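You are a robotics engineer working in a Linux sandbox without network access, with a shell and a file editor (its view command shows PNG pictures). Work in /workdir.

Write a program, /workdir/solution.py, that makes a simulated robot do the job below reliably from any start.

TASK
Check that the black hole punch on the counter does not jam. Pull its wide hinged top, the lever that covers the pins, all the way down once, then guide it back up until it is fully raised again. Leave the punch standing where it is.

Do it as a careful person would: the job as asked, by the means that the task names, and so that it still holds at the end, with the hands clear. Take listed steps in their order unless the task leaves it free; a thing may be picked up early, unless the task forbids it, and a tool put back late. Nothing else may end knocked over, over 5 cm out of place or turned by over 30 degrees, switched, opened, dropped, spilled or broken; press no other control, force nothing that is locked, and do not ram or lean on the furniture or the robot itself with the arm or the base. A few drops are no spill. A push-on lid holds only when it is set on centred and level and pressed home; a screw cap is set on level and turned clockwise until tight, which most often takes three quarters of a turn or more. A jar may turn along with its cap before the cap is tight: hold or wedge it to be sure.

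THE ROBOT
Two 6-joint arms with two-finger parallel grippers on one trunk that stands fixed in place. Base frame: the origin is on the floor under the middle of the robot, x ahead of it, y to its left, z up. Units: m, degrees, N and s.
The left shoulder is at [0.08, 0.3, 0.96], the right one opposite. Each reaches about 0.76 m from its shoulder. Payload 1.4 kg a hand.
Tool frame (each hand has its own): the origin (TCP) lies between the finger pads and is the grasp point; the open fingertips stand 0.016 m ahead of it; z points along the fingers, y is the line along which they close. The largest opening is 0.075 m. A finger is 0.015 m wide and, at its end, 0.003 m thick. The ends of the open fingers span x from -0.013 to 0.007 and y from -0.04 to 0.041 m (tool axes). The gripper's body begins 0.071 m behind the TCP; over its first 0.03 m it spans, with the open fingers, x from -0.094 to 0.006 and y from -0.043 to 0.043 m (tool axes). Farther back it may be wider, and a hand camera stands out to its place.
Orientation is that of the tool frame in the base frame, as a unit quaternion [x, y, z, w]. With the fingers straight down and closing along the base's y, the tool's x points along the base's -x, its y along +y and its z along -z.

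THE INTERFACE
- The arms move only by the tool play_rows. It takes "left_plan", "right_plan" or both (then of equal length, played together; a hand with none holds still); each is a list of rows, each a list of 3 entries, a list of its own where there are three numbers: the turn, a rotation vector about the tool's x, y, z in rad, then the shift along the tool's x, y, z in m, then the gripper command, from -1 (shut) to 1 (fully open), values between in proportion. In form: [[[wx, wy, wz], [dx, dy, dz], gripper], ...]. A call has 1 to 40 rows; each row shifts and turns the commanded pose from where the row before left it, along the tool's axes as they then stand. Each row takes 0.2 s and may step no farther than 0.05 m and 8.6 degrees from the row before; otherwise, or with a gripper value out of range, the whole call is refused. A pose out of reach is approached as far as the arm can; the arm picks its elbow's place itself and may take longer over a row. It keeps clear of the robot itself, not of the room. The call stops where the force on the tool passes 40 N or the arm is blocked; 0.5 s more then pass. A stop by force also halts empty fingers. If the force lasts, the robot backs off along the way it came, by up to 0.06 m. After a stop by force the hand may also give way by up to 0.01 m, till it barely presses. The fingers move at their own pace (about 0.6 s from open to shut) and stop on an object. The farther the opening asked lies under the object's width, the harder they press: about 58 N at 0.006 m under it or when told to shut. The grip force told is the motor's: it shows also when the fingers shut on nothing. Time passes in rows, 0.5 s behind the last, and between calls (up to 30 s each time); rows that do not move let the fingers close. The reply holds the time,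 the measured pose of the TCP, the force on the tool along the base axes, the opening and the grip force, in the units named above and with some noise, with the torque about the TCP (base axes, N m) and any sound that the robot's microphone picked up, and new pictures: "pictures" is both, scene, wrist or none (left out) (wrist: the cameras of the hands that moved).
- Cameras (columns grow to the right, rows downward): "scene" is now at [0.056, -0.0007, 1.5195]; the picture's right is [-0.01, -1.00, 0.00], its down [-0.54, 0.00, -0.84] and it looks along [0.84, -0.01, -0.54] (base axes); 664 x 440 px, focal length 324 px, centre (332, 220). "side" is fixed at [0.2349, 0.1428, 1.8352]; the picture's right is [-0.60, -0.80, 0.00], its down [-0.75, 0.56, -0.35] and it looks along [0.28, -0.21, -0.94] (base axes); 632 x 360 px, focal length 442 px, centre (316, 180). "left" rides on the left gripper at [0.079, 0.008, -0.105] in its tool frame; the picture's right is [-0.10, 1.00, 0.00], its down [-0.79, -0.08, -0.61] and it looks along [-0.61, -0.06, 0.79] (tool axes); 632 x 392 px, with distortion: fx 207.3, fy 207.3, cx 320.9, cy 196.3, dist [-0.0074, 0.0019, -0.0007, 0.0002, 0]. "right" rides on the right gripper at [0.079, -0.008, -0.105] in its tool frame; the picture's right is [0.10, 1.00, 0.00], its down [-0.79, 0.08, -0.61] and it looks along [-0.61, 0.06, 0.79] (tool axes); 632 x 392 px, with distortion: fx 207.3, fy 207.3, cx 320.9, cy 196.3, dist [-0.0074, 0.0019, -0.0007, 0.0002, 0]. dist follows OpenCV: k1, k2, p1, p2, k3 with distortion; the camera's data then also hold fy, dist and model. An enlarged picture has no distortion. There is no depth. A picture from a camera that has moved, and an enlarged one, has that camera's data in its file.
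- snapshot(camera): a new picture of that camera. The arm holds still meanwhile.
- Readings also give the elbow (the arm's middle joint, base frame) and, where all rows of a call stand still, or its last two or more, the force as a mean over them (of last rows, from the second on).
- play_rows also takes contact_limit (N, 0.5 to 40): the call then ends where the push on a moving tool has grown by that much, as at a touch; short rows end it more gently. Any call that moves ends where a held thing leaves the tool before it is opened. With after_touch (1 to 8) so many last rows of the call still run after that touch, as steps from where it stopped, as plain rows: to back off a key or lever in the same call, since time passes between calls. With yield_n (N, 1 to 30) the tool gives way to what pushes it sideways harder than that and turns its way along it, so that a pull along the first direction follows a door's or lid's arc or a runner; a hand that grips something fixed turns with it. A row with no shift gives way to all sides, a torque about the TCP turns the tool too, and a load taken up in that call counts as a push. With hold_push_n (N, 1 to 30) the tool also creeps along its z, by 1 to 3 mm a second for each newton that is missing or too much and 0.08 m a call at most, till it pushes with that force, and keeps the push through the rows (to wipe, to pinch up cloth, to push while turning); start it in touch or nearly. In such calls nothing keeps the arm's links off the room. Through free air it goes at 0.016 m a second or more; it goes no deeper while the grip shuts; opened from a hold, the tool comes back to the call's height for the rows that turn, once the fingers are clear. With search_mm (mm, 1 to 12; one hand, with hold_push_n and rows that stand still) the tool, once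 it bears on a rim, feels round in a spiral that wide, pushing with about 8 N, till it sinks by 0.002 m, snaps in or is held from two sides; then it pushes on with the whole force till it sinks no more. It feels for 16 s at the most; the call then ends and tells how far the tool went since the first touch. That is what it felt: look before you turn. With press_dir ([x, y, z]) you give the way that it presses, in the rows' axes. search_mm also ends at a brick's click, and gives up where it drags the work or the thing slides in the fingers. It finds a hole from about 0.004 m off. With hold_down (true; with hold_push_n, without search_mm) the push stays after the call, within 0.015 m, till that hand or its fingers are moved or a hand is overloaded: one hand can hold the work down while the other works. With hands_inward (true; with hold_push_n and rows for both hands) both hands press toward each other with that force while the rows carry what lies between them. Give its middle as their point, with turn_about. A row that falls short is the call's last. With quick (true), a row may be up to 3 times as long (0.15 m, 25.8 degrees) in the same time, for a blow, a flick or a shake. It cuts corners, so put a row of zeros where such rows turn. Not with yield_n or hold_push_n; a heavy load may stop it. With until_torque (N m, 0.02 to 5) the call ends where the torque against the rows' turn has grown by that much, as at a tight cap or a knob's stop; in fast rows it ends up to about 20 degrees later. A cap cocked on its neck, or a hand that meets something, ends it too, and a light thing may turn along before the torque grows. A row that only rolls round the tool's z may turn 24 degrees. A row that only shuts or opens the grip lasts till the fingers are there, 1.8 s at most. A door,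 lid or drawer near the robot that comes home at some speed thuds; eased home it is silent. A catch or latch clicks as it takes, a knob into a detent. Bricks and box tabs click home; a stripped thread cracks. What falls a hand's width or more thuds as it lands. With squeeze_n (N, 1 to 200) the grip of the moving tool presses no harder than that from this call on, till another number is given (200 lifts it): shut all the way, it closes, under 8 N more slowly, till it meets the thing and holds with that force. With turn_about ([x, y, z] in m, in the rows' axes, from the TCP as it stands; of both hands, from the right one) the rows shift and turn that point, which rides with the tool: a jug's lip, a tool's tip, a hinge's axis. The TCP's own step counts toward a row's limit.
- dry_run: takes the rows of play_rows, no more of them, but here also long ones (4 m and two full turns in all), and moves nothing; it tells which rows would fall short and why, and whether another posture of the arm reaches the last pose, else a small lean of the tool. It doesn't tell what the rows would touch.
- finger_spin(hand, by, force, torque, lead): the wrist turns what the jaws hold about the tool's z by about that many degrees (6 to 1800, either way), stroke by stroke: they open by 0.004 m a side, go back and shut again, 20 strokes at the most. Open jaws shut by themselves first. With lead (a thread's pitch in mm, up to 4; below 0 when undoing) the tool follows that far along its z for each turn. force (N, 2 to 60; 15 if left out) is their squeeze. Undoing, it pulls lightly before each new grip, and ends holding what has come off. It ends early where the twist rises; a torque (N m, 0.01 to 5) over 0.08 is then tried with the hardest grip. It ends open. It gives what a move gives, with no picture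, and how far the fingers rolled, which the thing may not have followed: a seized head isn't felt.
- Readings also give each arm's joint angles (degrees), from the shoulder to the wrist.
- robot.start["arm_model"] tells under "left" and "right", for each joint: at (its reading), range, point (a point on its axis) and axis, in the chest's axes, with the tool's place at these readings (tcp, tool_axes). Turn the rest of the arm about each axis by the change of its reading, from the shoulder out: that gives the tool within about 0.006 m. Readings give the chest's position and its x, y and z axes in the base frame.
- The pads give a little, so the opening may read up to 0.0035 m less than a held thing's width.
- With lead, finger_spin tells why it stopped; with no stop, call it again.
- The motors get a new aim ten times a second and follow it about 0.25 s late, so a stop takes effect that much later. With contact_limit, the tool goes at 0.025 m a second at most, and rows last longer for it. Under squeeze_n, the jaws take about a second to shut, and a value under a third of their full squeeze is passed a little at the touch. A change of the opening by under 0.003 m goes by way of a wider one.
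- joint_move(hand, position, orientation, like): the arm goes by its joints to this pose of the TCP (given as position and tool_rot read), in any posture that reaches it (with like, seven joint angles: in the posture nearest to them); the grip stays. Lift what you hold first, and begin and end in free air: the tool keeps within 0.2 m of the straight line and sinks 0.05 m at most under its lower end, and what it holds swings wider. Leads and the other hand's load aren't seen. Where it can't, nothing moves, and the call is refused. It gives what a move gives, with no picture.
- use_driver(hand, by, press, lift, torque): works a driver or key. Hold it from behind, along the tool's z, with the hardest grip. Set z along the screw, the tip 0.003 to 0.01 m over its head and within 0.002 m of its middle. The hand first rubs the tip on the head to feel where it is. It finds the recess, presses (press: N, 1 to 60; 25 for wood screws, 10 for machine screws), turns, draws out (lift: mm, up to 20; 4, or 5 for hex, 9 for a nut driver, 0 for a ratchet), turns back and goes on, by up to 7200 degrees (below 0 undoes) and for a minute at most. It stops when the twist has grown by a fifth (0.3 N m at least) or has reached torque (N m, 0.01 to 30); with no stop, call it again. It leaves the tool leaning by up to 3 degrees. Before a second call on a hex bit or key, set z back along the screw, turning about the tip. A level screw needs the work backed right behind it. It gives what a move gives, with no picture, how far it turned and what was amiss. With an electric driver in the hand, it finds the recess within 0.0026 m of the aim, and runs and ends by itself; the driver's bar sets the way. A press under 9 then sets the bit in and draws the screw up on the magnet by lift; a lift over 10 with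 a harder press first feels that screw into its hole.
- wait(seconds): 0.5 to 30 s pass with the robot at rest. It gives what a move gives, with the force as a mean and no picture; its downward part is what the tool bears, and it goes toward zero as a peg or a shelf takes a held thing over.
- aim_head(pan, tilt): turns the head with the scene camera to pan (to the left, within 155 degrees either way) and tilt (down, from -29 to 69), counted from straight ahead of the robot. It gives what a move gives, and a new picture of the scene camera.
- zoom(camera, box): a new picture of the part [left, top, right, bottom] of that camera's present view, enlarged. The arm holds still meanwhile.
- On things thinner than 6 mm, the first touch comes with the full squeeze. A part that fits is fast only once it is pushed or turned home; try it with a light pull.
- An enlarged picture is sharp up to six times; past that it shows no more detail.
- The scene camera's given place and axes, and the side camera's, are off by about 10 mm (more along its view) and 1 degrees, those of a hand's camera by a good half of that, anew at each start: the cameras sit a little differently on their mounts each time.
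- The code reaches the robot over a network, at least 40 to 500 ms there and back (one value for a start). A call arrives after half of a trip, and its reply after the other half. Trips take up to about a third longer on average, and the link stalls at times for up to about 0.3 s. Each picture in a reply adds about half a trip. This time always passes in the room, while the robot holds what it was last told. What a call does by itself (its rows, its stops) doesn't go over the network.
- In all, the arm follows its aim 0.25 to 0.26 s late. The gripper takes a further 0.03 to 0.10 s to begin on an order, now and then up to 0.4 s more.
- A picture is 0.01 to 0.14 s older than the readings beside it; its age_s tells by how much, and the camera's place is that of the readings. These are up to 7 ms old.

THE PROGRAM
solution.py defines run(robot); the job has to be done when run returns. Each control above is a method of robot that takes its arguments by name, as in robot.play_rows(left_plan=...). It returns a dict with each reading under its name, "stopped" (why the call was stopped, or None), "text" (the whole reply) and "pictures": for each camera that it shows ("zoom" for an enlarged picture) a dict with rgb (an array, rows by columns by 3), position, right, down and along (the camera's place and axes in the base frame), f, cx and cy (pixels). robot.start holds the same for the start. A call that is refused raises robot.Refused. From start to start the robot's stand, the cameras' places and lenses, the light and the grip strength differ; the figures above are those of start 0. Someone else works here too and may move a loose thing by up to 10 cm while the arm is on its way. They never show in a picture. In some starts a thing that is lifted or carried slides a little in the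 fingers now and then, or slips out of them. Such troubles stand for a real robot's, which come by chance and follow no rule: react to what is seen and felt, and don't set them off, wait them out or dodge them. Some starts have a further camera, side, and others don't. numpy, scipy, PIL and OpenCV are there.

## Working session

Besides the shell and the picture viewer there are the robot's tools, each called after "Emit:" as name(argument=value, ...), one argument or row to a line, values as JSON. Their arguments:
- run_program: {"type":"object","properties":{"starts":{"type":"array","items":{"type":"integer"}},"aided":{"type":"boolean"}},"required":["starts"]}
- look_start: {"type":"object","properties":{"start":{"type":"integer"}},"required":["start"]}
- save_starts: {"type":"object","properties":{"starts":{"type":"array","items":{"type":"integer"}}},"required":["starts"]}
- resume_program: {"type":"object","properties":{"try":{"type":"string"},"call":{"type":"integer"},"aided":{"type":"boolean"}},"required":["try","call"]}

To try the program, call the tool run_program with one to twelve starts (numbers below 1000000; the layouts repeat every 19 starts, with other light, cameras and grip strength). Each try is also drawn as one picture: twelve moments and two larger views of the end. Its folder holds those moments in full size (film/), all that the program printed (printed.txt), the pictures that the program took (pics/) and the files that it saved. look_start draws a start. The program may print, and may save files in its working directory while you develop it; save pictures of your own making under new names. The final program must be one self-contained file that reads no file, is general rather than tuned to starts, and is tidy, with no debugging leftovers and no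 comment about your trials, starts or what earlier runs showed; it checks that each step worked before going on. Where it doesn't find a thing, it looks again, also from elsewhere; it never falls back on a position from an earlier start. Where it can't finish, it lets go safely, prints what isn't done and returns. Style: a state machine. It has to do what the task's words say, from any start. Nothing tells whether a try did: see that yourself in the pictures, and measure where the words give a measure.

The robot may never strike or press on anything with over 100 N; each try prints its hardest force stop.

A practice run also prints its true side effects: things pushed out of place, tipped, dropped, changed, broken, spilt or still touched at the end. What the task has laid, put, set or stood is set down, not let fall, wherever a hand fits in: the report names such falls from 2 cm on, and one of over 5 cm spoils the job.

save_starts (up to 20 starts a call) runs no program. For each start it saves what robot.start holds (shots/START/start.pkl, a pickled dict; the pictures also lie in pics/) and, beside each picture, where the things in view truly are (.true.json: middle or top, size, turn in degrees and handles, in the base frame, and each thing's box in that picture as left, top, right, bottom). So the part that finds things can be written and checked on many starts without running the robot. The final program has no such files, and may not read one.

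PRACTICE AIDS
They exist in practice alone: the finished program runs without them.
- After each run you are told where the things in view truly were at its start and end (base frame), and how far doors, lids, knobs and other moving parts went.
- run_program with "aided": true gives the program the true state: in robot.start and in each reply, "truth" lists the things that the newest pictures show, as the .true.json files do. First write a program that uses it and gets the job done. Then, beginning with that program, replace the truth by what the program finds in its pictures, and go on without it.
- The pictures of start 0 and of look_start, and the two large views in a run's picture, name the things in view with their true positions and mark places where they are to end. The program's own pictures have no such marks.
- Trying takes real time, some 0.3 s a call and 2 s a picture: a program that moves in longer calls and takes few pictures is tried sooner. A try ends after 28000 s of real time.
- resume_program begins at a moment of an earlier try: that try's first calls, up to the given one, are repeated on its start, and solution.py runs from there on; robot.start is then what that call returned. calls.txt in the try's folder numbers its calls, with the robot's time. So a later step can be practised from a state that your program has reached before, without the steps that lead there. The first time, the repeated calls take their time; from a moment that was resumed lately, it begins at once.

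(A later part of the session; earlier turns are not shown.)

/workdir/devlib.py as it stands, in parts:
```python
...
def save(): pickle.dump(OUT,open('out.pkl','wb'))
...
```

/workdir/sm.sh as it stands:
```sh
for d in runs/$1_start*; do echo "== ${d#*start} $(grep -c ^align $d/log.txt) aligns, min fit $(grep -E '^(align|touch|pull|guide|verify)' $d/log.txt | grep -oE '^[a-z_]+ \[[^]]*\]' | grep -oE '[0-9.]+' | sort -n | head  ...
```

Emit:
run_program(
  starts=[2002,2010,2011,2006],
  aided=true,
)

```text
start 2002: the program ran to its end; ended at 57 s after 16 calls; force stops 0; side effects: none; picture: runs/037_start2002/film.png
truly, at the start (base frame, m): hole punch lever middle [0.72, 0.02, 0.968], turned to -0.0 degrees (shut 0.0, open 16.0); kitchen scale tare button middle [0.672, -0.275, 0.929], slid to -0.0 (shut 0.0, open 0.002); marker pen middle [0.698, 0.38, 0.919], turned -20.0 degrees; button middle [0.698, -0.5, 0.912], turned 0.0 degrees; kitchen scale middle [0.758, -0.22, 0.919], turned -90.0 degrees; hole punch middle [0.72, 0.03, 0.929], turned 0.0 degrees; wire handle middle [0.82, 0.228, 0.935], turned to 0.0 degrees (shut 0.0, open 155.0); clip jaw middle [0.834, 0.246, 0.935], turned to -0.0 degrees (shut 0.0, open 38.0)
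truly, at the end (base frame, m): hole punch lever middle [0.723, 0.023, 0.968], turned to -0.0 degrees (shut 0.0, open 16.0); kitchen scale tare button middle [0.672, -0.275, 0.929], slid to -0.0 (shut 0.0, open 0.002); marker pen middle [0.698, 0.38, 0.919], turned -20.0 degrees; kitchen scale middle [0.758, -0.22, 0.919], turned -90.0 degrees; button middle [0.698, -0.5, 0.912], turned 0.0 degrees; hole punch middle [0.724, 0.033, 0.929], turned -2.0 degrees; wire handle middle [0.82, 0.228, 0.935], turned to 0.0 degrees (shut 0.0, open 155.0); clip jaw middle [0.834, 0.246, 0.935], turned to -0.0 degrees (shut 0.0, open 38.0)
truly, parts that move: hole punch lever turns from 0 (shut) to 16 (open) degrees: -0 at the start, -0 to 16 on the way, -0 at the end; kitchen scale tare button slides from 0 (shut) to 2 (open) mm: -0 at the start, -0 to -0 on the way, -0 at the end; wire handle turns from 0 (shut) to 155 (open) degrees: 0 at the start, 0 to 0 on the way, 0 at the end; clip jaw turns from 0 (shut) to 38 (open) degrees: -0 at the start, -0 to -0 on the way, -0 at the end; wire handle turns from 0 (shut) to 155 (open) degrees: 0 at the start, 0 to 0 on the way, 0 at the end; wire handle turns from 0 (shut) to 155 (open) degrees: 0 at the start, 0 to 0 on the way, 0 at the end
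The lever went all the way down and is fully raised again: the punch does not jam.

start 2010: the program ran to its end; ended at 53 s after 19 calls; force stops 0; side effects: none; picture: runs/037_start2010/film.png
truly, at the start (base frame, m): hole punch lever middle [0.67, 0.02, 0.968], turned to -0.0 degrees (shut 0.0, open 16.0); kitchen scale tare button middle [0.622, -0.275, 0.929], slid to -0.0 (shut 0.0, open 0.002); marker pen middle [0.648, 0.38, 0.919], turned -20.0 degrees; button middle [0.648, -0.5, 0.912], turned 0.0 degrees; kitchen scale middle [0.708, -0.22, 0.919], turned -90.0 degrees; hole punch middle [0.67, 0.03, 0.929], turned 0.0 degrees; wire handle middle [0.77, 0.228, 0.935], turned to 0.0 degrees (shut 0.0, open 155.0); clip jaw middle [0.784, 0.246, 0.935], turned to -0.0 degrees (shut 0.0, open 38.0); binder clip middle [0.791, 0.244, 0.935], turned 80.0 degrees; top right counter drawer middle [0.774, -0.443, 0.778], slid to 0.0 (shut 0.0, open 0.475); wire handle middle [0.805, 0.222, 0.935], turned to 0.0 degrees (shut 0.0, open 155.0); backing card middle [0.678, 0.63, 0.91], turned -85.0 degrees; thread spool middle [0.668, -0.65, 0.931], turned 0.0 degrees; small bowl middle [0.818, -0.44, 0.945], turned 0.0 degrees; right counter cupboard door middle [0.577, 0.148, 0.51], turned to 0.0 degrees (shut 0.0, open 94.0)
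truly, at the end (base frame, m): hole punch lever middle [0.678, 0.025, 0.968], turned to -0.0 degrees (shut 0.0, open 16.0); kitchen scale tare button middle [0.622, -0.275, 0.929], slid to -0.0 (shut 0.0, open 0.002); marker pen middle [0.648, 0.38, 0.919], turned -20.0 degrees; kitchen scale middle [0.708, -0.22, 0.919], turned -90.0 degrees; button middle [0.648, -0.5, 0.912], turned 0.0 degrees; wire handle middle [0.77, 0.228, 0.935], turned to 0.0 degrees (shut 0.0, open 155.0); hole punch middle [0.679, 0.035, 0.929], turned -4.0 degrees; clip jaw middle [0.784, 0.246, 0.935], turned to -0.0 degrees (shut 0.0, open 38.0); binder clip middle [0.791, 0.244, 0.935], turned 80.0 degrees; wire handle middle [0.805, 0.222, 0.935], turned to 0.0 degrees (shut 0.0, open 155.0); backing card middle [0.678, 0.63, 0.91], turned -85.0 degrees; right counter cupboard door middle [0.577, 0.148, 0.51], turned to 0.0 degrees (shut 0.0, open 94.0)
truly, parts that move: hole punch lever turns from 0 (shut) to 16 (open) degrees: -0 at the start, -0 to 16 on the way, -0 at the end; kitchen scale tare button slides from 0 (shut) to 2 (open) mm: -0 at the start, -0 to -0 on the way, -0 at the end; wire handle turns from 0 (shut) to 155 (open) degrees: 0 at the start, 0 to 0 on the way, 0 at the end; clip jaw turns from 0 (shut) to 38 (open) degrees: -0 at the start, -0 to -0 on the way, -0 at the end; top right counter drawer slides from 0 (shut) to 475 (open) mm: 0 at the start, 0 to 0 on the way, 0 at the end; wire handle turns from 0 (shut) to 155 (open) degrees: 0 at the start, 0 to 0 on the way, 0 at the end; right counter cupboard door turns from 0 (shut) to 94 (open) degrees: 0 at the start, 0 to 0 on the way, 0 at the end
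The lever went all the way down and is fully raised again: the punch does not jam.

start 2011: the program ran to its end; ended at 49 s after 16 calls; force stops 0; side effects: none; picture: runs/037_start2011/film.png
truly, at the start (base frame, m): hole punch lever middle [0.72, 0.02, 0.968], turned to -0.0 degrees (shut 0.0, open 16.0); kitchen scale tare button middle [0.672, -0.275, 0.929], slid to -0.0 (shut 0.0, open 0.002); marker pen middle [0.698, 0.38, 0.919], turned -20.0 degrees; button middle [0.698, -0.5, 0.912], turned 0.0 degrees; kitchen scale middle [0.758, -0.22, 0.919], turned -90.0 degrees; hole punch middle [0.72, 0.03, 0.929], turned 0.0 degrees; wire handle middle [0.82, 0.228, 0.935], turned to 0.0 degrees (shut 0.0, open 155.0); clip jaw middle [0.834, 0.246, 0.935], turned to -0.0 degrees (shut 0.0, open 38.0)
truly, at the end (base frame, m): hole punch lever middle [0.724, 0.022, 0.968], turned to -0.0 degrees (shut 0.0, open 16.0); kitchen scale tare button middle [0.672, -0.275, 0.929], slid to -0.0 (shut 0.0, open 0.002); marker pen middle [0.698, 0.38, 0.919], turned -20.0 degrees; button middle [0.698, -0.5, 0.912], turned 0.0 degrees; kitchen scale middle [0.758, -0.22, 0.919], turned -90.0 degrees; hole punch middle [0.724, 0.032, 0.929], turned -1.0 degrees; wire handle middle [0.82, 0.228, 0.935], turned to 0.0 degrees (shut 0.0, open 155.0); clip jaw middle [0.834, 0.246, 0.935], turned to -0.0 degrees (shut 0.0, open 38.0)
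truly, parts that move: hole punch lever turns from 0 (shut) to 16 (open) degrees: -0 at the start, -0 to 14.7 on the way, -0 at the end; kitchen scale tare button slides from 0 (shut) to 2 (open) mm: -0 at the start, -0 to -0 on the way, -0 at the end; wire handle turns from 0 (shut) to 155 (open) degrees: 0 at the start, 0 to 0 on the way, 0 at the end; clip jaw turns from 0 (shut) to 38 (open) degrees: -0 at the start, -0 to -0 on the way, -0 at the end; wire handle turns from 0 (shut) to 155 (open) degrees: 0 at the start, 0 to 0 on the way, 0 at the end; wire handle turns from 0 (shut) to 155 (open) degrees: 0 at the start, 0 to 0 on the way, 0 at the end
The lever went all the way down and is fully raised again: the punch does not jam.

start 2006: the program ran to its end; ended at 53 s after 16 calls; force stops 0; side effects: none; picture: runs/037_start2006/film.png
truly, at the start (base frame, m): hole punch lever middle [0.67, -0.03, 0.968], turned to -0.0 degrees (shut 0.0, open 16.0); kitchen scale tare button middle [0.622, -0.325, 0.929], slid to -0.0 (shut 0.0, open 0.002); marker pen middle [0.648, 0.33, 0.919], turned -20.0 degrees; kitchen scale middle [0.708, -0.27, 0.919], turned -90.0 degrees; button middle [0.648, -0.55, 0.912], turned 0.0 degrees; wire handle middle [0.77, 0.178, 0.935], turned to 0.0 degrees (shut 0.0, open 155.0); hole punch middle [0.67, -0.02, 0.929], turned 0.0 degrees; backing card middle [0.678, 0.58, 0.91], turned -85.0 degrees; clip jaw middle [0.784, 0.196, 0.935], turned to -0.0 degrees (shut 0.0, open 38.0); binder clip middle [0.791, 0.194, 0.935], turned 80.0 degrees; top right counter drawer middle [0.774, -0.493, 0.778], slid to 0.0 (shut 0.0, open 0.475)
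truly, at the end (base frame, m): hole punch lever middle [0.672, -0.029, 0.968], turned to -0.0 degrees (shut 0.0, open 16.0); kitchen scale tare button middle [0.622, -0.325, 0.929], slid to -0.0 (shut 0.0, open 0.002); marker pen middle [0.648, 0.33, 0.919], turned -20.0 degrees; kitchen scale middle [0.708, -0.27, 0.919], turned -90.0 degrees; button middle [0.648, -0.55, 0.912], turned 0.0 degrees; wire handle middle [0.77, 0.178, 0.935], turned to 0.0 degrees (shut 0.0, open 155.0); backing card middle [0.678, 0.58, 0.91], turned -85.0 degrees; clip jaw middle [0.784, 0.196, 0.935], turned to -0.0 degrees (shut 0.0, open 38.0); hole punch middle [0.672, -0.018, 0.929], turned -1.0 degrees; binder clip middle [0.791, 0.194, 0.935], turned 80.0 degrees; wire handle middle [0.805, 0.172, 0.935], turned to 0.0 degrees (shut 0.0, open 155.0)
truly, parts that move: hole punch lever turns from 0 (shut) to 16 (open) degrees: -0 at the start, -0 to 16 on the way, -0 at the end; kitchen scale tare button slides from 0 (shut) to 2 (open) mm: -0 at the start, -0 to -0 on the way, -0 at the end; wire handle turns from 0 (shut) to 155 (open) degrees: 0 at the start, 0 to 0 on the way, 0 at the end; clip jaw turns from 0 (shut) to 38 (open) degrees: -0 at the start, -0 to -0 on the way, -0 at the end; top right counter drawer slides from 0 (shut) to 475 (open) mm: 0 at the start, 0 to 0 on the way, 0 at the end; wire handle turns from 0 (shut) to 155 (open) degrees: 0 at the start, 0 to 0 on the way, 0 at the end; wire handle turns from 0 (shut) to 155 (open) degrees: 0 at the start, 0 to 0 on the way, 0 at the end
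The lever went all the way down and is fully raised again: the punch does not jam.
```

```bash
cd /workdir && bash sm.sh 037; cat runs/036_start2002/printed.txt | cut -c1-300 | head; cat > solution.py <<'EOF'
import pickle
def run(robot):
    pickle.dump(robot.start, open("s.pkl","wb"))
    print(robot.start.get("stopped"), "|", " ".join(l for l in robot.start["text"].splitlines() if not l.startswith(("left","chest","head")))[:900])
EOF
python - <<'EOF'
import numpy as np, cv2, glob
from PIL import Image
rows=[]
for s in (2002,2010):
    fs=sorted(glob.glob(f'/workdir/runs/036_start{s}/pics/*_right.png'))[-5:]
    ims=[]
    for f in fs:
        a=np.array(Image.open(f).convert('RGB')); im=(255*(a/255.)**0.6).astype(np.uint8)[50:270,210:450]
        im=cv2.resize(im,None,fx=1.4,fy=1.4,interpolation=cv2.INTER_CUBIC)
        cv2.putText(im,f'{s} '+f[-13:-10],(5,20),0,0.7,(255,255,0),2); ims.append(im)
    rows.append(np.hstack(ims))
Image.fromarray(np.vstack(rows)).save('/workdir/my/z.png')
EOF
```

```text
== 2002 3 aligns, min fit 0.95, zoom 0.99
x -35.9 touch [-1.7 -1.6 3.8] seen 0.6 0.4  tilt [0.9 -2. 1.5] dz 11  grip w 0.0186 pull seen 15.5 16.0 F11.5 Fm 16.0 ex 33 pos 97 w 0.02 THUD slip [-3.2 -1.7]  guide_up seen 5.3 4.3 F4.5 Fm 11.5 ex -3 pos 43 w 0.0183 slip [-2.9 -3.7]  guide_up seen -0.0 -0.0  w 0.0212 slip [-0.9 -5. ] 
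== 2006 3 aligns, min fit 0.95, zoom 0.97
x -36.9 touch [-0.2 0.5 5. ] seen 0.5 0.6  tilt [1.4 -1.2 -0.7] dz 1  grip w 0.0196 pull seen 16.2 16.0 F11.5 Fm 13.2 ex 22 pos 74 w 0.0175 THUD slip [-3.4 1. ]  guide_up seen 5.5 5.7 F4.5 Fm 6.2 ex 7 pos 31 w 0.0161 slip [-5.8 0.9]  guide_up seen -0.3 -0.0  w 0.0199 slip [-2.2 -0.8] 
== 2010 4 aligns, min fit 0.92, zoom 1.0
x -39.0 touch [-2. 3.9 4.2] seen -0.4 -0.0  tilt [-1.6 5.7 -1.8] dz -28  touch [1.1 -1. 4.7] seen -0.4 -0.0  tilt [-1.6 5.7 -1.8] dz -28  grip w 0.0185 pull seen 16.0 16.0 F11.5 Fm 11.6 ex 35 pos 81 w 0.0207 THUD slip [0.3 -4. ]  guide_up seen 3.5 3.7 F4.5 Fm 3.4 ex 23 pos 37 w 0.0185 slip [-0.2 -4.3]  guide_up seen -0.4 -0.0  w 0.0226 slip [-1. -10.4] 
== 2011 3 aligns, min fit 0.93, zoom 0.99
x -39.0 touch [2. -0.8 2.5] seen 0.3 0.4  tilt [-1.5 3.6 1.6] dz -11  grip w 0.0174 pull seen 14.1 14.7 F10.3 Fm 11.7 ex 40 pos 86 w 0.02 THUD slip [1.3 -4.5]  guide_up seen 1.8 1.9 F4.5 Fm 6.2 ex 19 pos 44 w 0.0178 slip [0.3 -3.3]  guide_up seen -0.1 -0.0  w 0.0218 slip [0.4 -5.2] 
Not finished: the lever is up again, but its spring raised it the last of the way. Not done: guiding it all the way back up.
```

View /workdir/my/z.png

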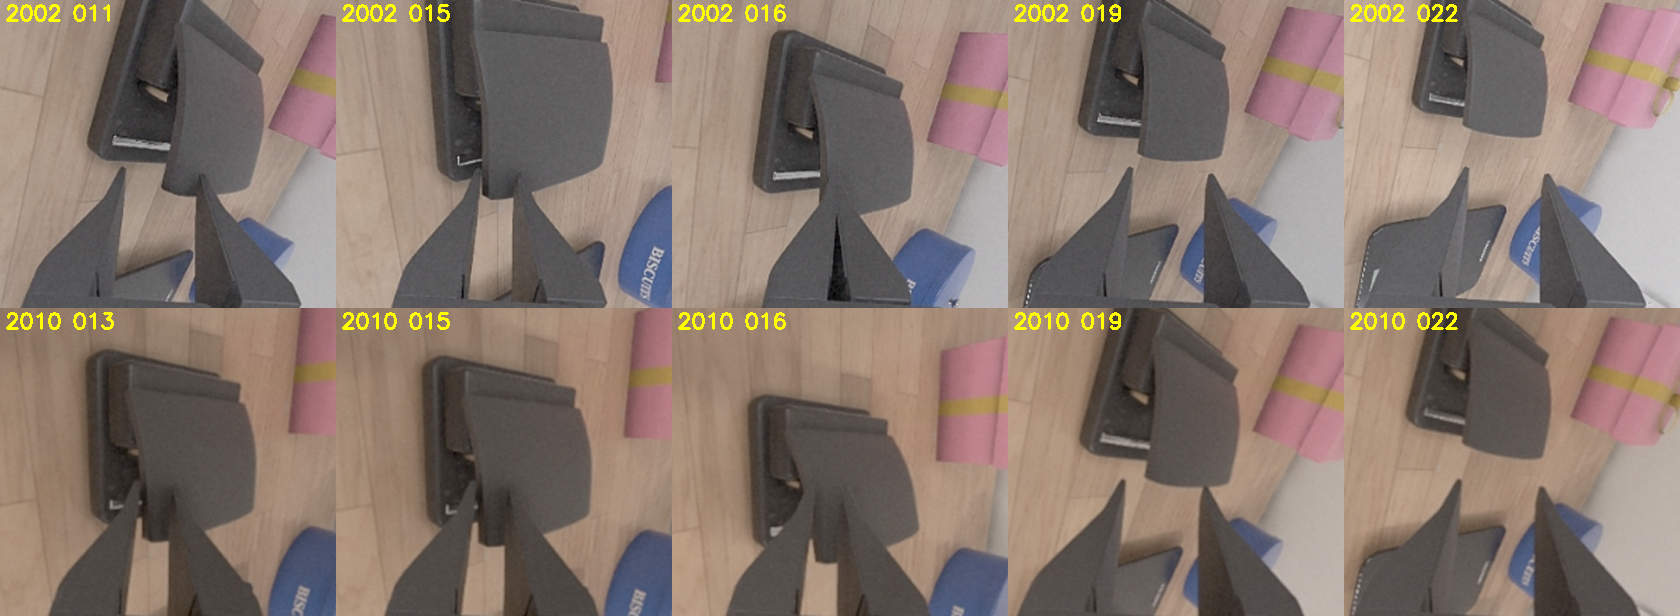

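Emit:
resume_program(
  try="036_start2010",
  call=11,
  aided=true,
)

```text
start 2010: the program ran to its end; ended at 29 s after 0 calls; force stops 0; side effects: punch lever is still touched; picture: runs/038_start2010/film.png
truly, at the start (base frame, m): hole punch lever middle [0.67, 0.02, 0.968], turned to -0.0 degrees (shut 0.0, open 16.0); kitchen scale tare button middle [0.622, -0.275, 0.929], slid to -0.0 (shut 0.0, open 0.002); marker pen middle [0.648, 0.38, 0.919], turned -20.0 degrees; button middle [0.648, -0.5, 0.912], turned 0.0 degrees; kitchen scale middle [0.708, -0.22, 0.919], turned -90.0 degrees; hole punch middle [0.67, 0.03, 0.929], turned 0.0 degrees; wire handle middle [0.77, 0.228, 0.935], turned to 0.0 degrees (shut 0.0, open 155.0); clip jaw middle [0.784, 0.246, 0.935], turned to -0.0 degrees (shut 0.0, open 38.0); binder clip middle [0.791, 0.244, 0.935], turned 80.0 degrees; top right counter drawer middle [0.774, -0.443, 0.778], slid to 0.0 (shut 0.0, open 0.475); wire handle middle [0.805, 0.222, 0.935], turned to 0.0 degrees (shut 0.0, open 155.0); backing card middle [0.678, 0.63, 0.91], turned -85.0 degrees; thread spool middle [0.668, -0.65, 0.931], turned 0.0 degrees; small bowl middle [0.818, -0.44, 0.945], turned 0.0 degrees; right counter cupboard door middle [0.577, 0.148, 0.51], turned to 0.0 degrees (shut 0.0, open 94.0)
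truly, at the end (base frame, m): hole punch lever middle [0.672, 0.018, 0.961], turned to 10.3 degrees (shut 0.0, open 16.0); hole punch middle [0.673, 0.032, 0.929], turned -3.0 degrees; kitchen scale middle [0.708, -0.22, 0.919], turned -90.0 degrees; marker pen middle [0.648, 0.38, 0.919], turned -20.0 degrees; wire handle middle [0.77, 0.228, 0.935], turned to 0.0 degrees (shut 0.0, open 155.0); kitchen scale tare button middle [0.622, -0.275, 0.929], slid to -0.0 (shut 0.0, open 0.002); wire handle middle [0.805, 0.222, 0.935], turned to 0.0 degrees (shut 0.0, open 155.0); binder clip middle [0.791, 0.244, 0.935], turned 80.0 degrees; clip jaw middle [0.784, 0.246, 0.935], turned to -0.0 degrees (shut 0.0, open 38.0); box lid middle [0.948, 0.1, 1.007], turned -85.0 degrees; gift box middle [0.948, 0.1, 0.958], turned -85.0 degrees; backing card middle [0.678, 0.63, 0.91], turned -85.0 degrees; lid middle [0.998, -0.22, 0.998], turned -90.0 degrees; button tin middle [0.998, -0.22, 0.952], turned -90.0 degrees; right counter cupboard door middle [0.577, 0.148, 0.51], turned to 0.0 degrees (shut 0.0, open 94.0)
truly, parts that move: hole punch lever turns from 0 (shut) to 16 (open) degrees: -0 at the start, -0 to 10.3 on the way, 10.3 at the end; kitchen scale tare button slides from 0 (shut) to 2 (open) mm: -0 at the start, -0 to -0 on the way, -0 at the end; wire handle turns from 0 (shut) to 155 (open) degrees: 0 at the start, 0 to 0 on the way, 0 at the end; clip jaw turns from 0 (shut) to 38 (open) degrees: -0 at the start, -0 to -0 on the way, -0 at the end; top right counter drawer slides from 0 (shut) to 475 (open) mm: 0 at the start, 0 to 0 on the way, 0 at the end; wire handle turns from 0 (shut) to 155 (open) degrees: 0 at the start, 0 to 0 on the way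, 0 at the end; right counter cupboard door turns from 0 (shut) to 94 (open) degrees: 0 at the start, 0 to 0 on the way, 0 at the end
None | time: 28.5 right_position: [0.6298, -0.0003, 0.9565] right_tool_rot: [0.67, 0.665, 0.311, 0.11] right_ft_force: [-11.4, -1.6, 7.8] right_ft_torque: [0.02, -0.39, 0.06] right_width: 0.0174 right_grip_force: 7.7 right_joint angles: [24.0, 51.5, 0.0, 50.4, 39.5, 89.2, 114.7] right_elbow: [0.267, -0.2081, 1.124] right joints allow a turn about the tool's z of: [0.0, -40.0]
```

Emit:
resume_program(
  try="036_start2002",
  call=11,
  aided=true,
)

```text
start 2002: the program ran to its end; ended at 35 s after 0 calls; force stops 0; side effects: punch lever is still touched; picture: runs/039_start2002/film.png
truly, at the start (base frame, m): hole punch lever middle [0.72, 0.02, 0.968], turned to -0.0 degrees (shut 0.0, open 16.0); kitchen scale tare button middle [0.672, -0.275, 0.929], slid to -0.0 (shut 0.0, open 0.002); marker pen middle [0.698, 0.38, 0.919], turned -20.0 degrees; button middle [0.698, -0.5, 0.912], turned 0.0 degrees; kitchen scale middle [0.758, -0.22, 0.919], turned -90.0 degrees; hole punch middle [0.72, 0.03, 0.929], turned 0.0 degrees; wire handle middle [0.82, 0.228, 0.935], turned to 0.0 degrees (shut 0.0, open 155.0); clip jaw middle [0.834, 0.246, 0.935], turned to -0.0 degrees (shut 0.0, open 38.0)
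truly, at the end (base frame, m): hole punch lever middle [0.721, 0.016, 0.956], turned to 16.0 degrees (shut 0.0, open 16.0); hole punch middle [0.721, 0.031, 0.929], turned -1.0 degrees; kitchen scale middle [0.758, -0.22, 0.919], turned -90.0 degrees; kitchen scale tare button middle [0.672, -0.275, 0.929], slid to -0.0 (shut 0.0, open 0.002); wire handle middle [0.82, 0.228, 0.935], turned to 0.0 degrees (shut 0.0, open 155.0); binder clip middle [0.841, 0.244, 0.935], turned 80.0 degrees; clip jaw middle [0.834, 0.246, 0.935], turned to -0.0 degrees (shut 0.0, open 38.0); marker pen middle [0.698, 0.38, 0.919], turned -20.0 degrees; gift box middle [0.998, 0.1, 0.958], turned -85.0 degrees; box lid middle [0.998, 0.1, 1.007], turned -85.0 degrees; lid middle [1.048, -0.22, 0.998], turned -90.0 degrees; button tin middle [1.048, -0.22, 0.952], turned -90.0 degrees
truly, parts that move: hole punch lever turns from 0 (shut) to 16 (open) degrees: -0 at the start, -0 to 16 on the way, 16 at the end; kitchen scale tare button slides from 0 (shut) to 2 (open) mm: -0 at the start, -0 to -0 on the way, -0 at the end; wire handle turns from 0 (shut) to 155 (open) degrees: 0 at the start, 0 to 0 on the way, 0 at the end; clip jaw turns from 0 (shut) to 38 (open) degrees: -0 at the start, -0 to -0 on the way, -0 at the end
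None | time: 34.4 right_position: [0.6673, -0.0132, 0.9743] right_tool_rot: [0.668, 0.652, 0.331, 0.142] right_ft_force: [0.6, 0.8, 12.5] right_ft_torque: [-0.3, -0.1, 0.09] right_width: 0.0186 right_grip_force: 10.2 right_joint angles: [22.0, 60.0, 0.0, 32.5, 45.3, 90.7, 113.2] right_elbow: [0.2911, -0.2068, 1.0921] right joints allow a turn about the tool's z of: [0.0, -10.0] heard: thud
```

```bash
cd /workdir && ls; ls my | head -80; for k in hold_push_n hold_down press_dir yield_n contact_limit quick "wait("; do echo "$k: $(grep -l -F "$k" runs/*/solution.py | sed 's/runs.//; s/_start.*//' | sort -u | xargs)"; done; ls runs | sed 's/_start.*//' | uniq -c | xargs
```

```text
devlib.py
devlog.py
exp.py
exp2.py
exp3.py
exp4.py
exp5.py
exp_press.py
fshape.py
hook1.py
hook2.py
kin.py
lg.sh
mk.sh
my
pics
post.py
runs
shape.py
shots
show.py
show2.py
sm.sh
solution.py
src
src_v1
src_v2
src_v3
start0
tik.py
tv.py
tv2.py
var.py
choice.py
crops.png
scenes.png
shape.pkl
z.png
hold_push_n: 005 007 020
hold_down: 007 020
press_dir: 005 007 020
yield_n: 
contact_limit: 007
quick: 
wait(: 005 011
2 003 1 004 1 005 1 006 4 007 1 008 3 009 3 010 1 011 3 012 1 013 4 014 3 015 3 016 3 017 3 018 3 019 2 020 2 021 5 022 2 023 2 024 3 025 12 026 10 027 8 028 7 029 7 030 5 031 4 032 7 033 7 034 7 035 12 036 4 037 1 038 1 039
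```

```bash
cd /workdir && for d in runs/020_*; do echo == $d; cut -c1-330 $d/printed.txt | head -24; done; grep -n -B6 -A10 hold_push_n $(ls -d runs/020_* | head -1)/solution.py | cut -c1-220 | head -70
```

```text
== runs/020_start10
== runs/020_start4
405-        V['Fs']=[]
406-    for F in V['Fs'][1:]:
407-        f=np.clip((F-2)/10,0,1)
408-        qc,Fv=cmd(F,h+Y@(swing(spot,f*FULL_STROKE)-spot))
409-        o={}
410-        if 'hp' in V and F>0:
411:            o=dict(hold_push_n=float(F*V['hp']),press_dir=(Fv/np.linalg.norm(Fv)@a.chain(a.command)[1]).tolist(),hold_down=V['hd'])
412-        r=a.glide(qc,5,pictures='wrist',**o)
413-        if o: print('   ',r['time'],r['right_ft_force'],r['stopped'],r['text'][:300].split('time:')[0],'|',r['text'].split('head pan')[-1][:300].replace('\n',' '))
414-        look(f'F{F} {np.linalg.norm(Fv[:2]):.1f}',free=0 if r['stopped'] else f*FULL_STROKE*.9)
415-        if r['stopped']: a.command=a.joints;break
416-    if 'w2' in V: a.grip=.2;a.glide(a.command,2)
417-    a.glide(a.posture(h+[-0.04,-.015,0.035]),8,pictures='wrist');look('up',free=0)
418-S=dict(w=.04,tip=[0,.02,.016],spot=(-.044,-.044),hp=.8,hd=True)
419-VAR={6.1:S,-9.7:dict(S,hd=False)}
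```

```bash
cd /workdir && for r in 033 034 035; do bash sm.sh $r | cut -c1-420; done
```

```text
== 1 3 aligns, min fit 0.9, zoom 0.99
x -35.0 touch [-4.5 4.4 5.5] seen -0.3 -0.0  tilt [0.2 -4.7 0.8] dz 19  touch [0.4 -0.2 5.3] seen 0.3 -0.0  tilt [-0.3 -4.7 0.1] dz 20  grip w 0.0198 pull seen 17.3 16.0 F13.0 Fm 11.4 ex 67 pos 113 w 0.0216 THUD slip [-1.6 0. ]  guide_up seen 4.0 4.3  w 0.0173 slip [-7.5 3.6]  guide_up seen -0.1 -0.0  w 0.0209 slip [-3.8 -4.3] 
== 10 3 aligns, min fit 0.93, zoom 0.99
x -39.0 touch [-0.5 3.3 4.5] seen -0.4 -0.0  tilt [-0.6 3.5 -0.8] dz -17  touch [0.2 -2.1 5.1] seen -0.2 0.0  tilt [-0.6 3.5 -1. ] dz -17  grip w 0.0189 pull seen 11.7 12.0 F8.8 Fm 11.0 ex 42 pos 86 w 0.0211 THUD slip [1.6 1. ]  guide_up seen 5.8 5.8  w 0.0182 slip [-0.9 3.7]  guide_up seen -0.3 -0.0  w 0.0221 slip [-2.3 -0.1] 
== 1023 3 aligns, min fit 0.93, zoom 1.0
x -39.0 touch [0.2 -0.4 4.5] seen -0.3 -0.0  tilt [-1.8 3.7 1.8] dz -13  grip w 0.0185 pull seen 14.3 13.4 F9.3 Fm 12.6 ex 37 pos 88 w 0.0209 THUD slip [3.3 2.9]  guide_up seen 5.2 5.2  w 0.0184 slip [-0.3 7. ]  guide_up seen 0.1 -0.0  w 0.0223 slip [0.3 2.1] 
== 1030 3 aligns, min fit 0.92, zoom 1.0
x -36.2 touch [-1.2 0.8 4. ] seen -0.0 0.1  tilt [-1.6 -0.4 0.5] dz 3  grip w 0.0194 pull seen 14.9 16.0 F11.5 Fm 15.2 ex 40 pos 101 w 0.0227 THUD slip [-1.5 2.6]  guide_up seen 4.3 4.4  w 0.0189 slip [-4.9 6.7]  guide_up seen -0.1 -0.0  w 0.0242 slip [-4. 1.4] 
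== 13 3 aligns, min fit 0.95, zoom 1.0
x -39.0 touch [1.5 0.1 5.1] seen -0.0 -0.0  tilt [0.1 2.4 -2.9] dz -17  grip w 0.0181 pull seen 14.9 15.3 F9.1 Fm 11.7 ex 39 pos 85 w 0.019 THUD slip [-1.4 4.2]  guide_up seen 5.0 4.8  w 0.0178 slip [-2.2 7.4]  guide_up seen 0.3 -0.0  w 0.0208 slip [-2.2 3.6] 
== 2 3 aligns, min fit 0.94, zoom 0.99
x -35.0 touch [-2.5 1.2 3.5] seen -0.2 -0.0  tilt [-1. 3.7 -0.3] dz -17  grip w 0.0201 pull seen 15.4 16.0 F13.0 Fm 12.2 ex 45 pos 94 w 0.0229 THUD slip [-1.9 3.2]  guide_up seen 4.6 4.8  w 0.0205 slip [-4.2 4.6]  guide_up seen -0.3 -0.0  w 0.0245 slip [-0.5 3.8] 
== 4 3 aligns, min fit 0.92, zoom 0.99
x -36.3 touch [-3.5 3.8 3.8] seen -0.0 -0.0  tilt [-1.7 -0.5 0.7] dz 3  touch [-1.8 1.7 4.1] seen -0.0 -0.0  tilt [-1.5 -0.4 1. ] dz 3  grip w 0.0199 pull seen 16.6 16.0 F11.3 Fm 14.6 ex 42 pos 101 w 0.0224 THUD slip [0. 2.7]  guide_up seen 4.6 4.3  w 0.0188 slip [-4.7 7.2]  guide_up seen -0.2 -0.0  w 0.0216 slip [-5.2 1.1] 
== 1 2 aligns, min fit 0.91, zoom 1.0
x -35.0 touch [-4.5 -1.5 5. ] seen 0.5 -0.0  tilt [-0.3 -4.7 -0.2] dz 20  touch [1.5 2.3 3.6] seen 0.7 0.6  tilt [-0.1 -4.7 0.3] dz 20  grip w 0.0216 pull seen 15.4 16.0 F11.2 Fm 12.9 ex 52 pos 103 w 0.0241 THUD slip [0.1 4.3]  guide_up seen 5.2 5.1  w 0.0202 slip [-3.5 7.9]  guide_up seen 0.2 -0.0  w 0.0238 slip [-2.5 2.3] 
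== 10 3 aligns, min fit 0.9, zoom 0.99
x -38.9 touch [2.8 -0.4 4.3] seen 0.4 0.7  tilt [-0.6 3.5 -0.9] dz -17  grip w 0.0192 pull seen 13.4 14.5 F10.0 Fm 11.3 ex 43 pos 88 w 0.0227 THUD slip [2.1 0.9]  guide_up seen 4.9 4.9  w 0.0182 slip [-0.3 3.2]  guide_up seen -0.5 -0.0  w 0.0221 slip [-1.9 -6.8] 
== 1023 3 aligns, min fit 0.91, zoom 1.0
x -38.1 touch [0.2 2.1 3.9] seen -0.3 -0.0  tilt [-1.8 3.8 1.9] dz -13  grip w 0.0179 pull seen 15.9 15.5 F10.3 Fm 11.5 ex 43 pos 89 w 0.0201 THUD slip [0.9 3.9]  guide_up seen 4.3 4.3  w 0.0172 slip [-2.7 7.5]  guide_up seen -0.2 -0.0  w 0.0213 slip [-3.4 1.6] 
== 13 4 aligns, min fit 0.95, zoom 1.0
x -38.4 touch [0.7 -2.4 5. ] seen -0.1 -0.0  tilt [0.4 2.4 -2.7] dz -17  grip w 0.0194 pull seen 17.2 16.0 F10.1 Fm 13.1 ex 34 pos 87 w 0.0202 THUD slip [0.1 0.4]  guide_up seen 5.0 4.8  w 0.0178 slip [-1.7 2.7]  guide_up seen -0.0 -0.0  w 0.021 slip [-3.2 -8.5] 
== 16 3 aligns, min fit 0.93, zoom 1.0
x -38.4 touch [-1.7 -0.9 4.3] seen -0.2 -0.0  tilt [-1.6 4.1 2.3] dz -13  grip w 0.017 pull seen 16.9 15.8 F10.3 Fm 17.4 ex 17 pos 86 w 0.019 THUD slip [-0.8 0.7]  guide_up seen 4.0 3.8  w 0.0165 slip [-3.7 4. ]  guide_up seen -0.0 -0.0  w 0.0205 slip [-3.3 -2.4] 
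== 2 3 aligns, min fit 0.94, zoom 0.99
x -35.0 touch [-3. 0.6 3.7] seen -0.2 -0.0  tilt [-0.9 3.7 -0.2] dz -17  touch [1.1 1.7 3.6] seen -0.2 -0.0  tilt [-1. 3.7 -0.3] dz -17  grip w 0.0223 pull seen 13.5 14.9 F11.5 Fm 10.5 ex 41 pos 83 w 0.0251 THUD slip [-0.4 2.9]  guide_up seen 3.5 3.3  w 0.0195 slip [-2.6 3.5]  guide_up seen 0.1 -0.0  w 0.0236 slip [1.6 -10.8] 
== 4 3 aligns, min fit 0.93, zoom 0.98
x -35.8 touch [-2.5 4.1 3.5] seen -0.1 -0.0  tilt [-1.6 -0.5 0.8] dz 3  touch [-1.1 3.3 3.9] seen -0.1 0.0  tilt [-1.5 -0.4 1. ] dz 3  touch [-1.1 0.6 4.3] seen -0.2 -0.0  tilt [-1.3 -0.3 1.2] dz 3  grip w 0.0196 pull seen 15.5 15.9 F10.9 Fm 12.3 ex 46 pos 95 w 0.0213 THUD slip [-2.6 0.9]  guide_up seen 6.4 6.4  w 0.0176 slip [-5.1 3.3]  guide_up seen 0.1 -0.0  w 0.0207 slip [-3.6 -5.9] 
== 1 3 aligns, min fit 0.89, zoom 1.0
x -35.0 touch [-3.6 3.9 5.4] seen -0.3 -0.0  tilt [0.2 -4.7 0.7] dz 19  touch [-1.6 -1.9 5.2] seen 0.3 -0.0  tilt [-0.2 -4.8 -0.1] dz 20  grip w 0.022 pull seen 17.0 16.0 F11.5 Fm 11.7 ex 55 pos 102 w 0.0238 THUD slip [1.5 -4. ]  guide_up seen 4.8 4.6 F4.5 Fm 7.6 ex 14 pos 44 w 0.0216 slip [0.1 -3.9]  guide_up seen -0.0 -0.0  w 0.0252 slip [1.6 -7.1] 
== 10 3 aligns, min fit 0.93, zoom 0.99
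x -39.0 touch [-2. 2.1 5.2] seen -0.4 -0.0  tilt [-0.6 3.5 -0.8] dz -17  grip w 0.0179 pull seen 15.8 15.6 F10.0 Fm 11.2 ex 42 pos 87 w 0.0202 THUD slip [0.2 2. ]  guide_up seen 2.9 3.3 F4.5 Fm 10.1 ex 6 pos 47 w 0.0173 slip [-2.7 3.6]  guide_up seen -0.3 -0.0  w 0.0205 slip [-5.2 0.7] 
== 1020 2 aligns, min fit 0.76, zoom 0.99
x -39.0 touch [1.4 -1.1 4.6] seen -0.1 0.0  tilt [1.1 2.2 -3. ] dz -17  grip w 0.0194 pull seen 13.3 14.5 F10.0 Fm 12.5 ex 37 pos 87 w 0.0212 THUD slip [1.8 -3.6]  guide_up seen 4.4 4.4 F4.5 Fm 4.2 ex 26 pos 43 w 0.0182 slip [1.5 -3.9]  guide_up seen -0.2 -0.0  w 0.0232 slip [-0.1 -7.9] 
== 1027 3 aligns, min fit 0.94, zoom 0.99
x -35.1 touch [-3.4 2.1 4.2] seen -0.1 -0.0  tilt [0.7 -3.6 1. ] dz 21  touch [-1.5 1.2 4.8] seen -0.1 -0.0  tilt [0.6 -3.6 1. ] dz 20  grip w 0.0204 pull seen 17.5 16.0 F11.5 Fm 14.7 ex 42 pos 101 w 0.0204 THUD slip [-2.3 2.6]  guide_up seen 5.1 3.8 F4.5 Fm 10.0 ex 4 pos 44 w 0.0174 slip [-4.5 5. ]  guide_up seen 0.2 -0.0  w 0.0215 slip [-4.7 5. ] 
== 13 3 aligns, min fit 0.93, zoom 1.0
x -39.0 touch [1.1 -0.3 4.6] seen -0.1 -0.0  tilt [0.3 2.5 -2.7] dz -17  grip w 0.019 pull seen 15.4 15.3 F10.1 Fm 12.3 ex 39 pos 89 w 0.0206 THUD slip [1.4 -1.6]  guide_up seen 2.8 3.3 F4.5 Fm 7.9 ex 14 pos 45 w 0.0168 slip [-1.6 -3.3]  guide_up seen -0.2 -0.0  w 0.0206 slip [-2. -11.] 
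== 2 3 aligns, min fit 0.92, zoom 0.99
x -39.0 touch [0.4 -0.6 3.5] seen -0.0 0.2  tilt [-0.9 3.7 -0.2] dz -17  grip w 0.0177 pull seen 15.8 16.0 F11.5 Fm 13.2 ex 22 pos 75 w 0.0201 THUD slip [-0.6 -3. ]  guide_up seen 4.2 4.2 F4.5 Fm 5.2 ex 12 pos 33 w 0.0183 slip [-0.9 -3.6]  guide_up seen -0.1 -0.0  w 0.0229 slip [0.8 -6.1] 
== 4 3 aligns, min fit 0.92, zoom 0.97
x -37.3 touch [-3.2 4.7 3.4] seen -0.1 -0.0  tilt [-1.7 -0.5 0.9] dz 3  touch [0.8 0.4 4. ] seen 0.2 0.4  tilt [-1.4 -0.3 1.3] dz 3  grip w 0.0202 pull seen 15.6 16.0 F10.9 Fm 14.3 ex 36 pos 93 w 0.0207 THUD slip [-1.2 0.7]  guide_up seen 3.3 3.8 F4.5 Fm 6.5 ex 18 pos 44 w 0.0188 slip [-3.2 1.2]  guide_up seen -0.0 -0.0  w 0.0227 slip [-1.8 -5.1] 
```

```bash
cd /workdir && for r in 033 034 035; do grep -hE "^(GRIP_SPOT|STROKE_ROLL|FORWARD_SHARE|GRIP_SKEW|STROKE_PITCH|SQUEEZE)|return self.arm.posture\(tip" $(ls -d runs/${r}_* | head -1)/solution.py | cut -c1-130; echo; done; python - <<'EOF'
import pickle, numpy as np, cv2
from PIL import Image
ims=[]
def crop(r,t):
    a=r['pictures']['right']['rgb']; im=(255*(a/255.)**0.55).astype(np.uint8)[70:250,240:420]
    im=cv2.resize(im,None,fx=2.2,fy=2.2,interpolation=cv2.INTER_CUBIC); cv2.putText(im,t,(5,20),0,0.7,(255,255,0),2); return im
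rows=[]
for s,n in ((2010,'038'),(2002,'039')):
    o=pickle.load(open(f'/workdir/runs/037_start{s}/out.pkl','rb'))
    ims=[]
    for t,r in o:
        if t in('touch','pull','guide_up'):
            print(s,t,r['right_position'],r['right_ft_force'],r['right_ft_torque'],r['right_joint angles'],r['right_width'],r['right_grip_force'])
            if t!='touch': ims.append(crop(r,f'{s} good {t}'))
    r=pickle.load(open(f'/workdir/runs/{n}_start{s}/s.pkl','rb'))
    print(s,'BAD',r['right_position'],r['right_ft_force'],r['right_ft_torque'],r['right_joint angles'],r['right_width'],r['right_grip_force'],list(r['pictures']))
    rows.append(np.hstack([crop(r,f'{s} bad pull')]+ims[:3]))
Image.fromarray(np.vstack(rows)).save('/workdir/my/z.png')
EOF
```

```text
GRIP_SPOT = np.array([-0.039, -0.035])  # upper fingertip on the lever, near a corner of its free edge
GRIP_SKEW = np.radians(21)              # the fingers point this much from along the hinge toward it
SQUEEZE = 9.0
STROKE_ROLL = np.radians(24)            # keeps the upper pad on the lever's very edge
STROKE_PITCH = np.radians(8)            # the fingers get steeper as their tips sink
        return self.arm.posture(tip, FINGER_PITCH + share * STROKE_PITCH, max(2 * share - 1, 0) * STROKE_ROLL)

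FORWARD_SHARE, MOST_FORWARD = 0.75, 7.5                     # any more, and the punch slides away
GRIP_SPOT = np.array([-0.039, -0.036])  # upper fingertip on the lever, near a corner of its free edge
GRIP_SKEW = np.radians(21)              # the fingers point this much from along the hinge toward it
SQUEEZE = 9.0
STROKE_ROLL = np.radians(24)            # keeps the upper pad on the lever's very edge
STROKE_PITCH = np.radians(8)            # the fingers get steeper as their tips sink
        return self.arm.posture(tip, FINGER_PITCH + share * STROKE_PITCH, max(2 * share - 1, 0) * STROKE_ROLL)

FORWARD_SHARE, MOST_FORWARD = 0.72, 7.8                     # any more, and the punch slides away
GRIP_SPOT = np.array([-0.039, -0.037])  # upper fingertip on the lever, near a corner of its free edge
GRIP_SKEW = np.radians(21)              # the fingers point this much from along the hinge toward it
SQUEEZE = 9.0
STROKE_ROLL = np.radians(24)            # keeps the upper pad on the lever's very edge
STROKE_PITCH = np.radians(8)            # the fingers get steeper as their tips sink
        return self.arm.posture(tip, FINGER_PITCH + share * STROKE_PITCH, share * STROKE_ROLL)

2010 touch [0.6244, -0.0202, 0.9597] [-0.4, 0.9, 3.5] [-0.03, -0.02, -0.04] [22.7, 45.7, 0.0, 60.6, 29.7, 91.1, 91.1] 0.0407 0.9
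2010 touch [0.6273, -0.0248, 0.96] [2.0, 1.4, 2.1] [-0.02, 0.02, -0.04] [22.1, 45.6, 0.0, 60.9, 29.4, 91.0, 90.8] 0.0411 0.7
2010 pull [0.6365, -0.0235, 0.9491] [-1.0, -0.3, 11.6] [0.03, -0.42, 0.07] [22.3, 52.0, 0.0, 49.6, 41.8, 91.1, 114.2] 0.0207 13.4
2010 guide_up [0.6381, -0.0195, 0.9641] [-0.1, 0.6, 3.3] [0.04, -0.04, 0.0] [22.2, 49.3, 0.0, 53.6, 34.3, 90.8, 99.0] 0.0185 9.0
2010 guide_up [0.6364, -0.0213, 0.9676] [0.7, 1.3, -0.9] [0.04, -0.07, -0.06] [22.2, 48.3, 0.0, 54.8, 32.5, 91.2, 91.4] 0.0226 0.2
2010 BAD [0.6298, -0.0003, 0.9565] [-11.4, -1.6, 7.8] [0.02, -0.39, 0.06] [24.0, 51.5, 0.0, 50.4, 39.5, 89.2, 114.7] 0.0174 7.7 ['right']
2002 touch [0.6621, -0.0168, 0.9899] [2.3, 0.7, 2.9] [-0.06, 0.0, -0.01] [21.4, 57.7, 0.0, 33.7, 42.1, 90.1, 89.8] 0.0394 0.7
2002 pull [0.6691, -0.0178, 0.9734] [-12.6, -4.7, 8.7] [-0.12, -0.24, 0.05] [21.6, 60.1, 0.0, 32.4, 45.5, 90.7, 113.1] 0.02 11.4
2002 guide_up [0.6689, -0.0144, 0.9921] [8.0, 2.2, 8.0] [-0.06, 0.08, -0.03] [21.5, 59.5, 0.0, 30.8, 43.2, 90.3, 97.8] 0.0183 9.7
2002 guide_up [0.6707, -0.0127, 0.9978] [7.8, 3.0, 2.8] [-0.02, 0.04, -0.02] [21.5, 58.4, 0.0, 32.5, 39.7, 90.3, 90.4] 0.0212 0.0
2002 BAD [0.6673, -0.0132, 0.9743] [0.6, 0.8, 12.5] [-0.3, -0.1, 0.09] [22.0, 60.0, 0.0, 32.5, 45.3, 90.7, 113.2] 0.0186 10.2 ['right']
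```

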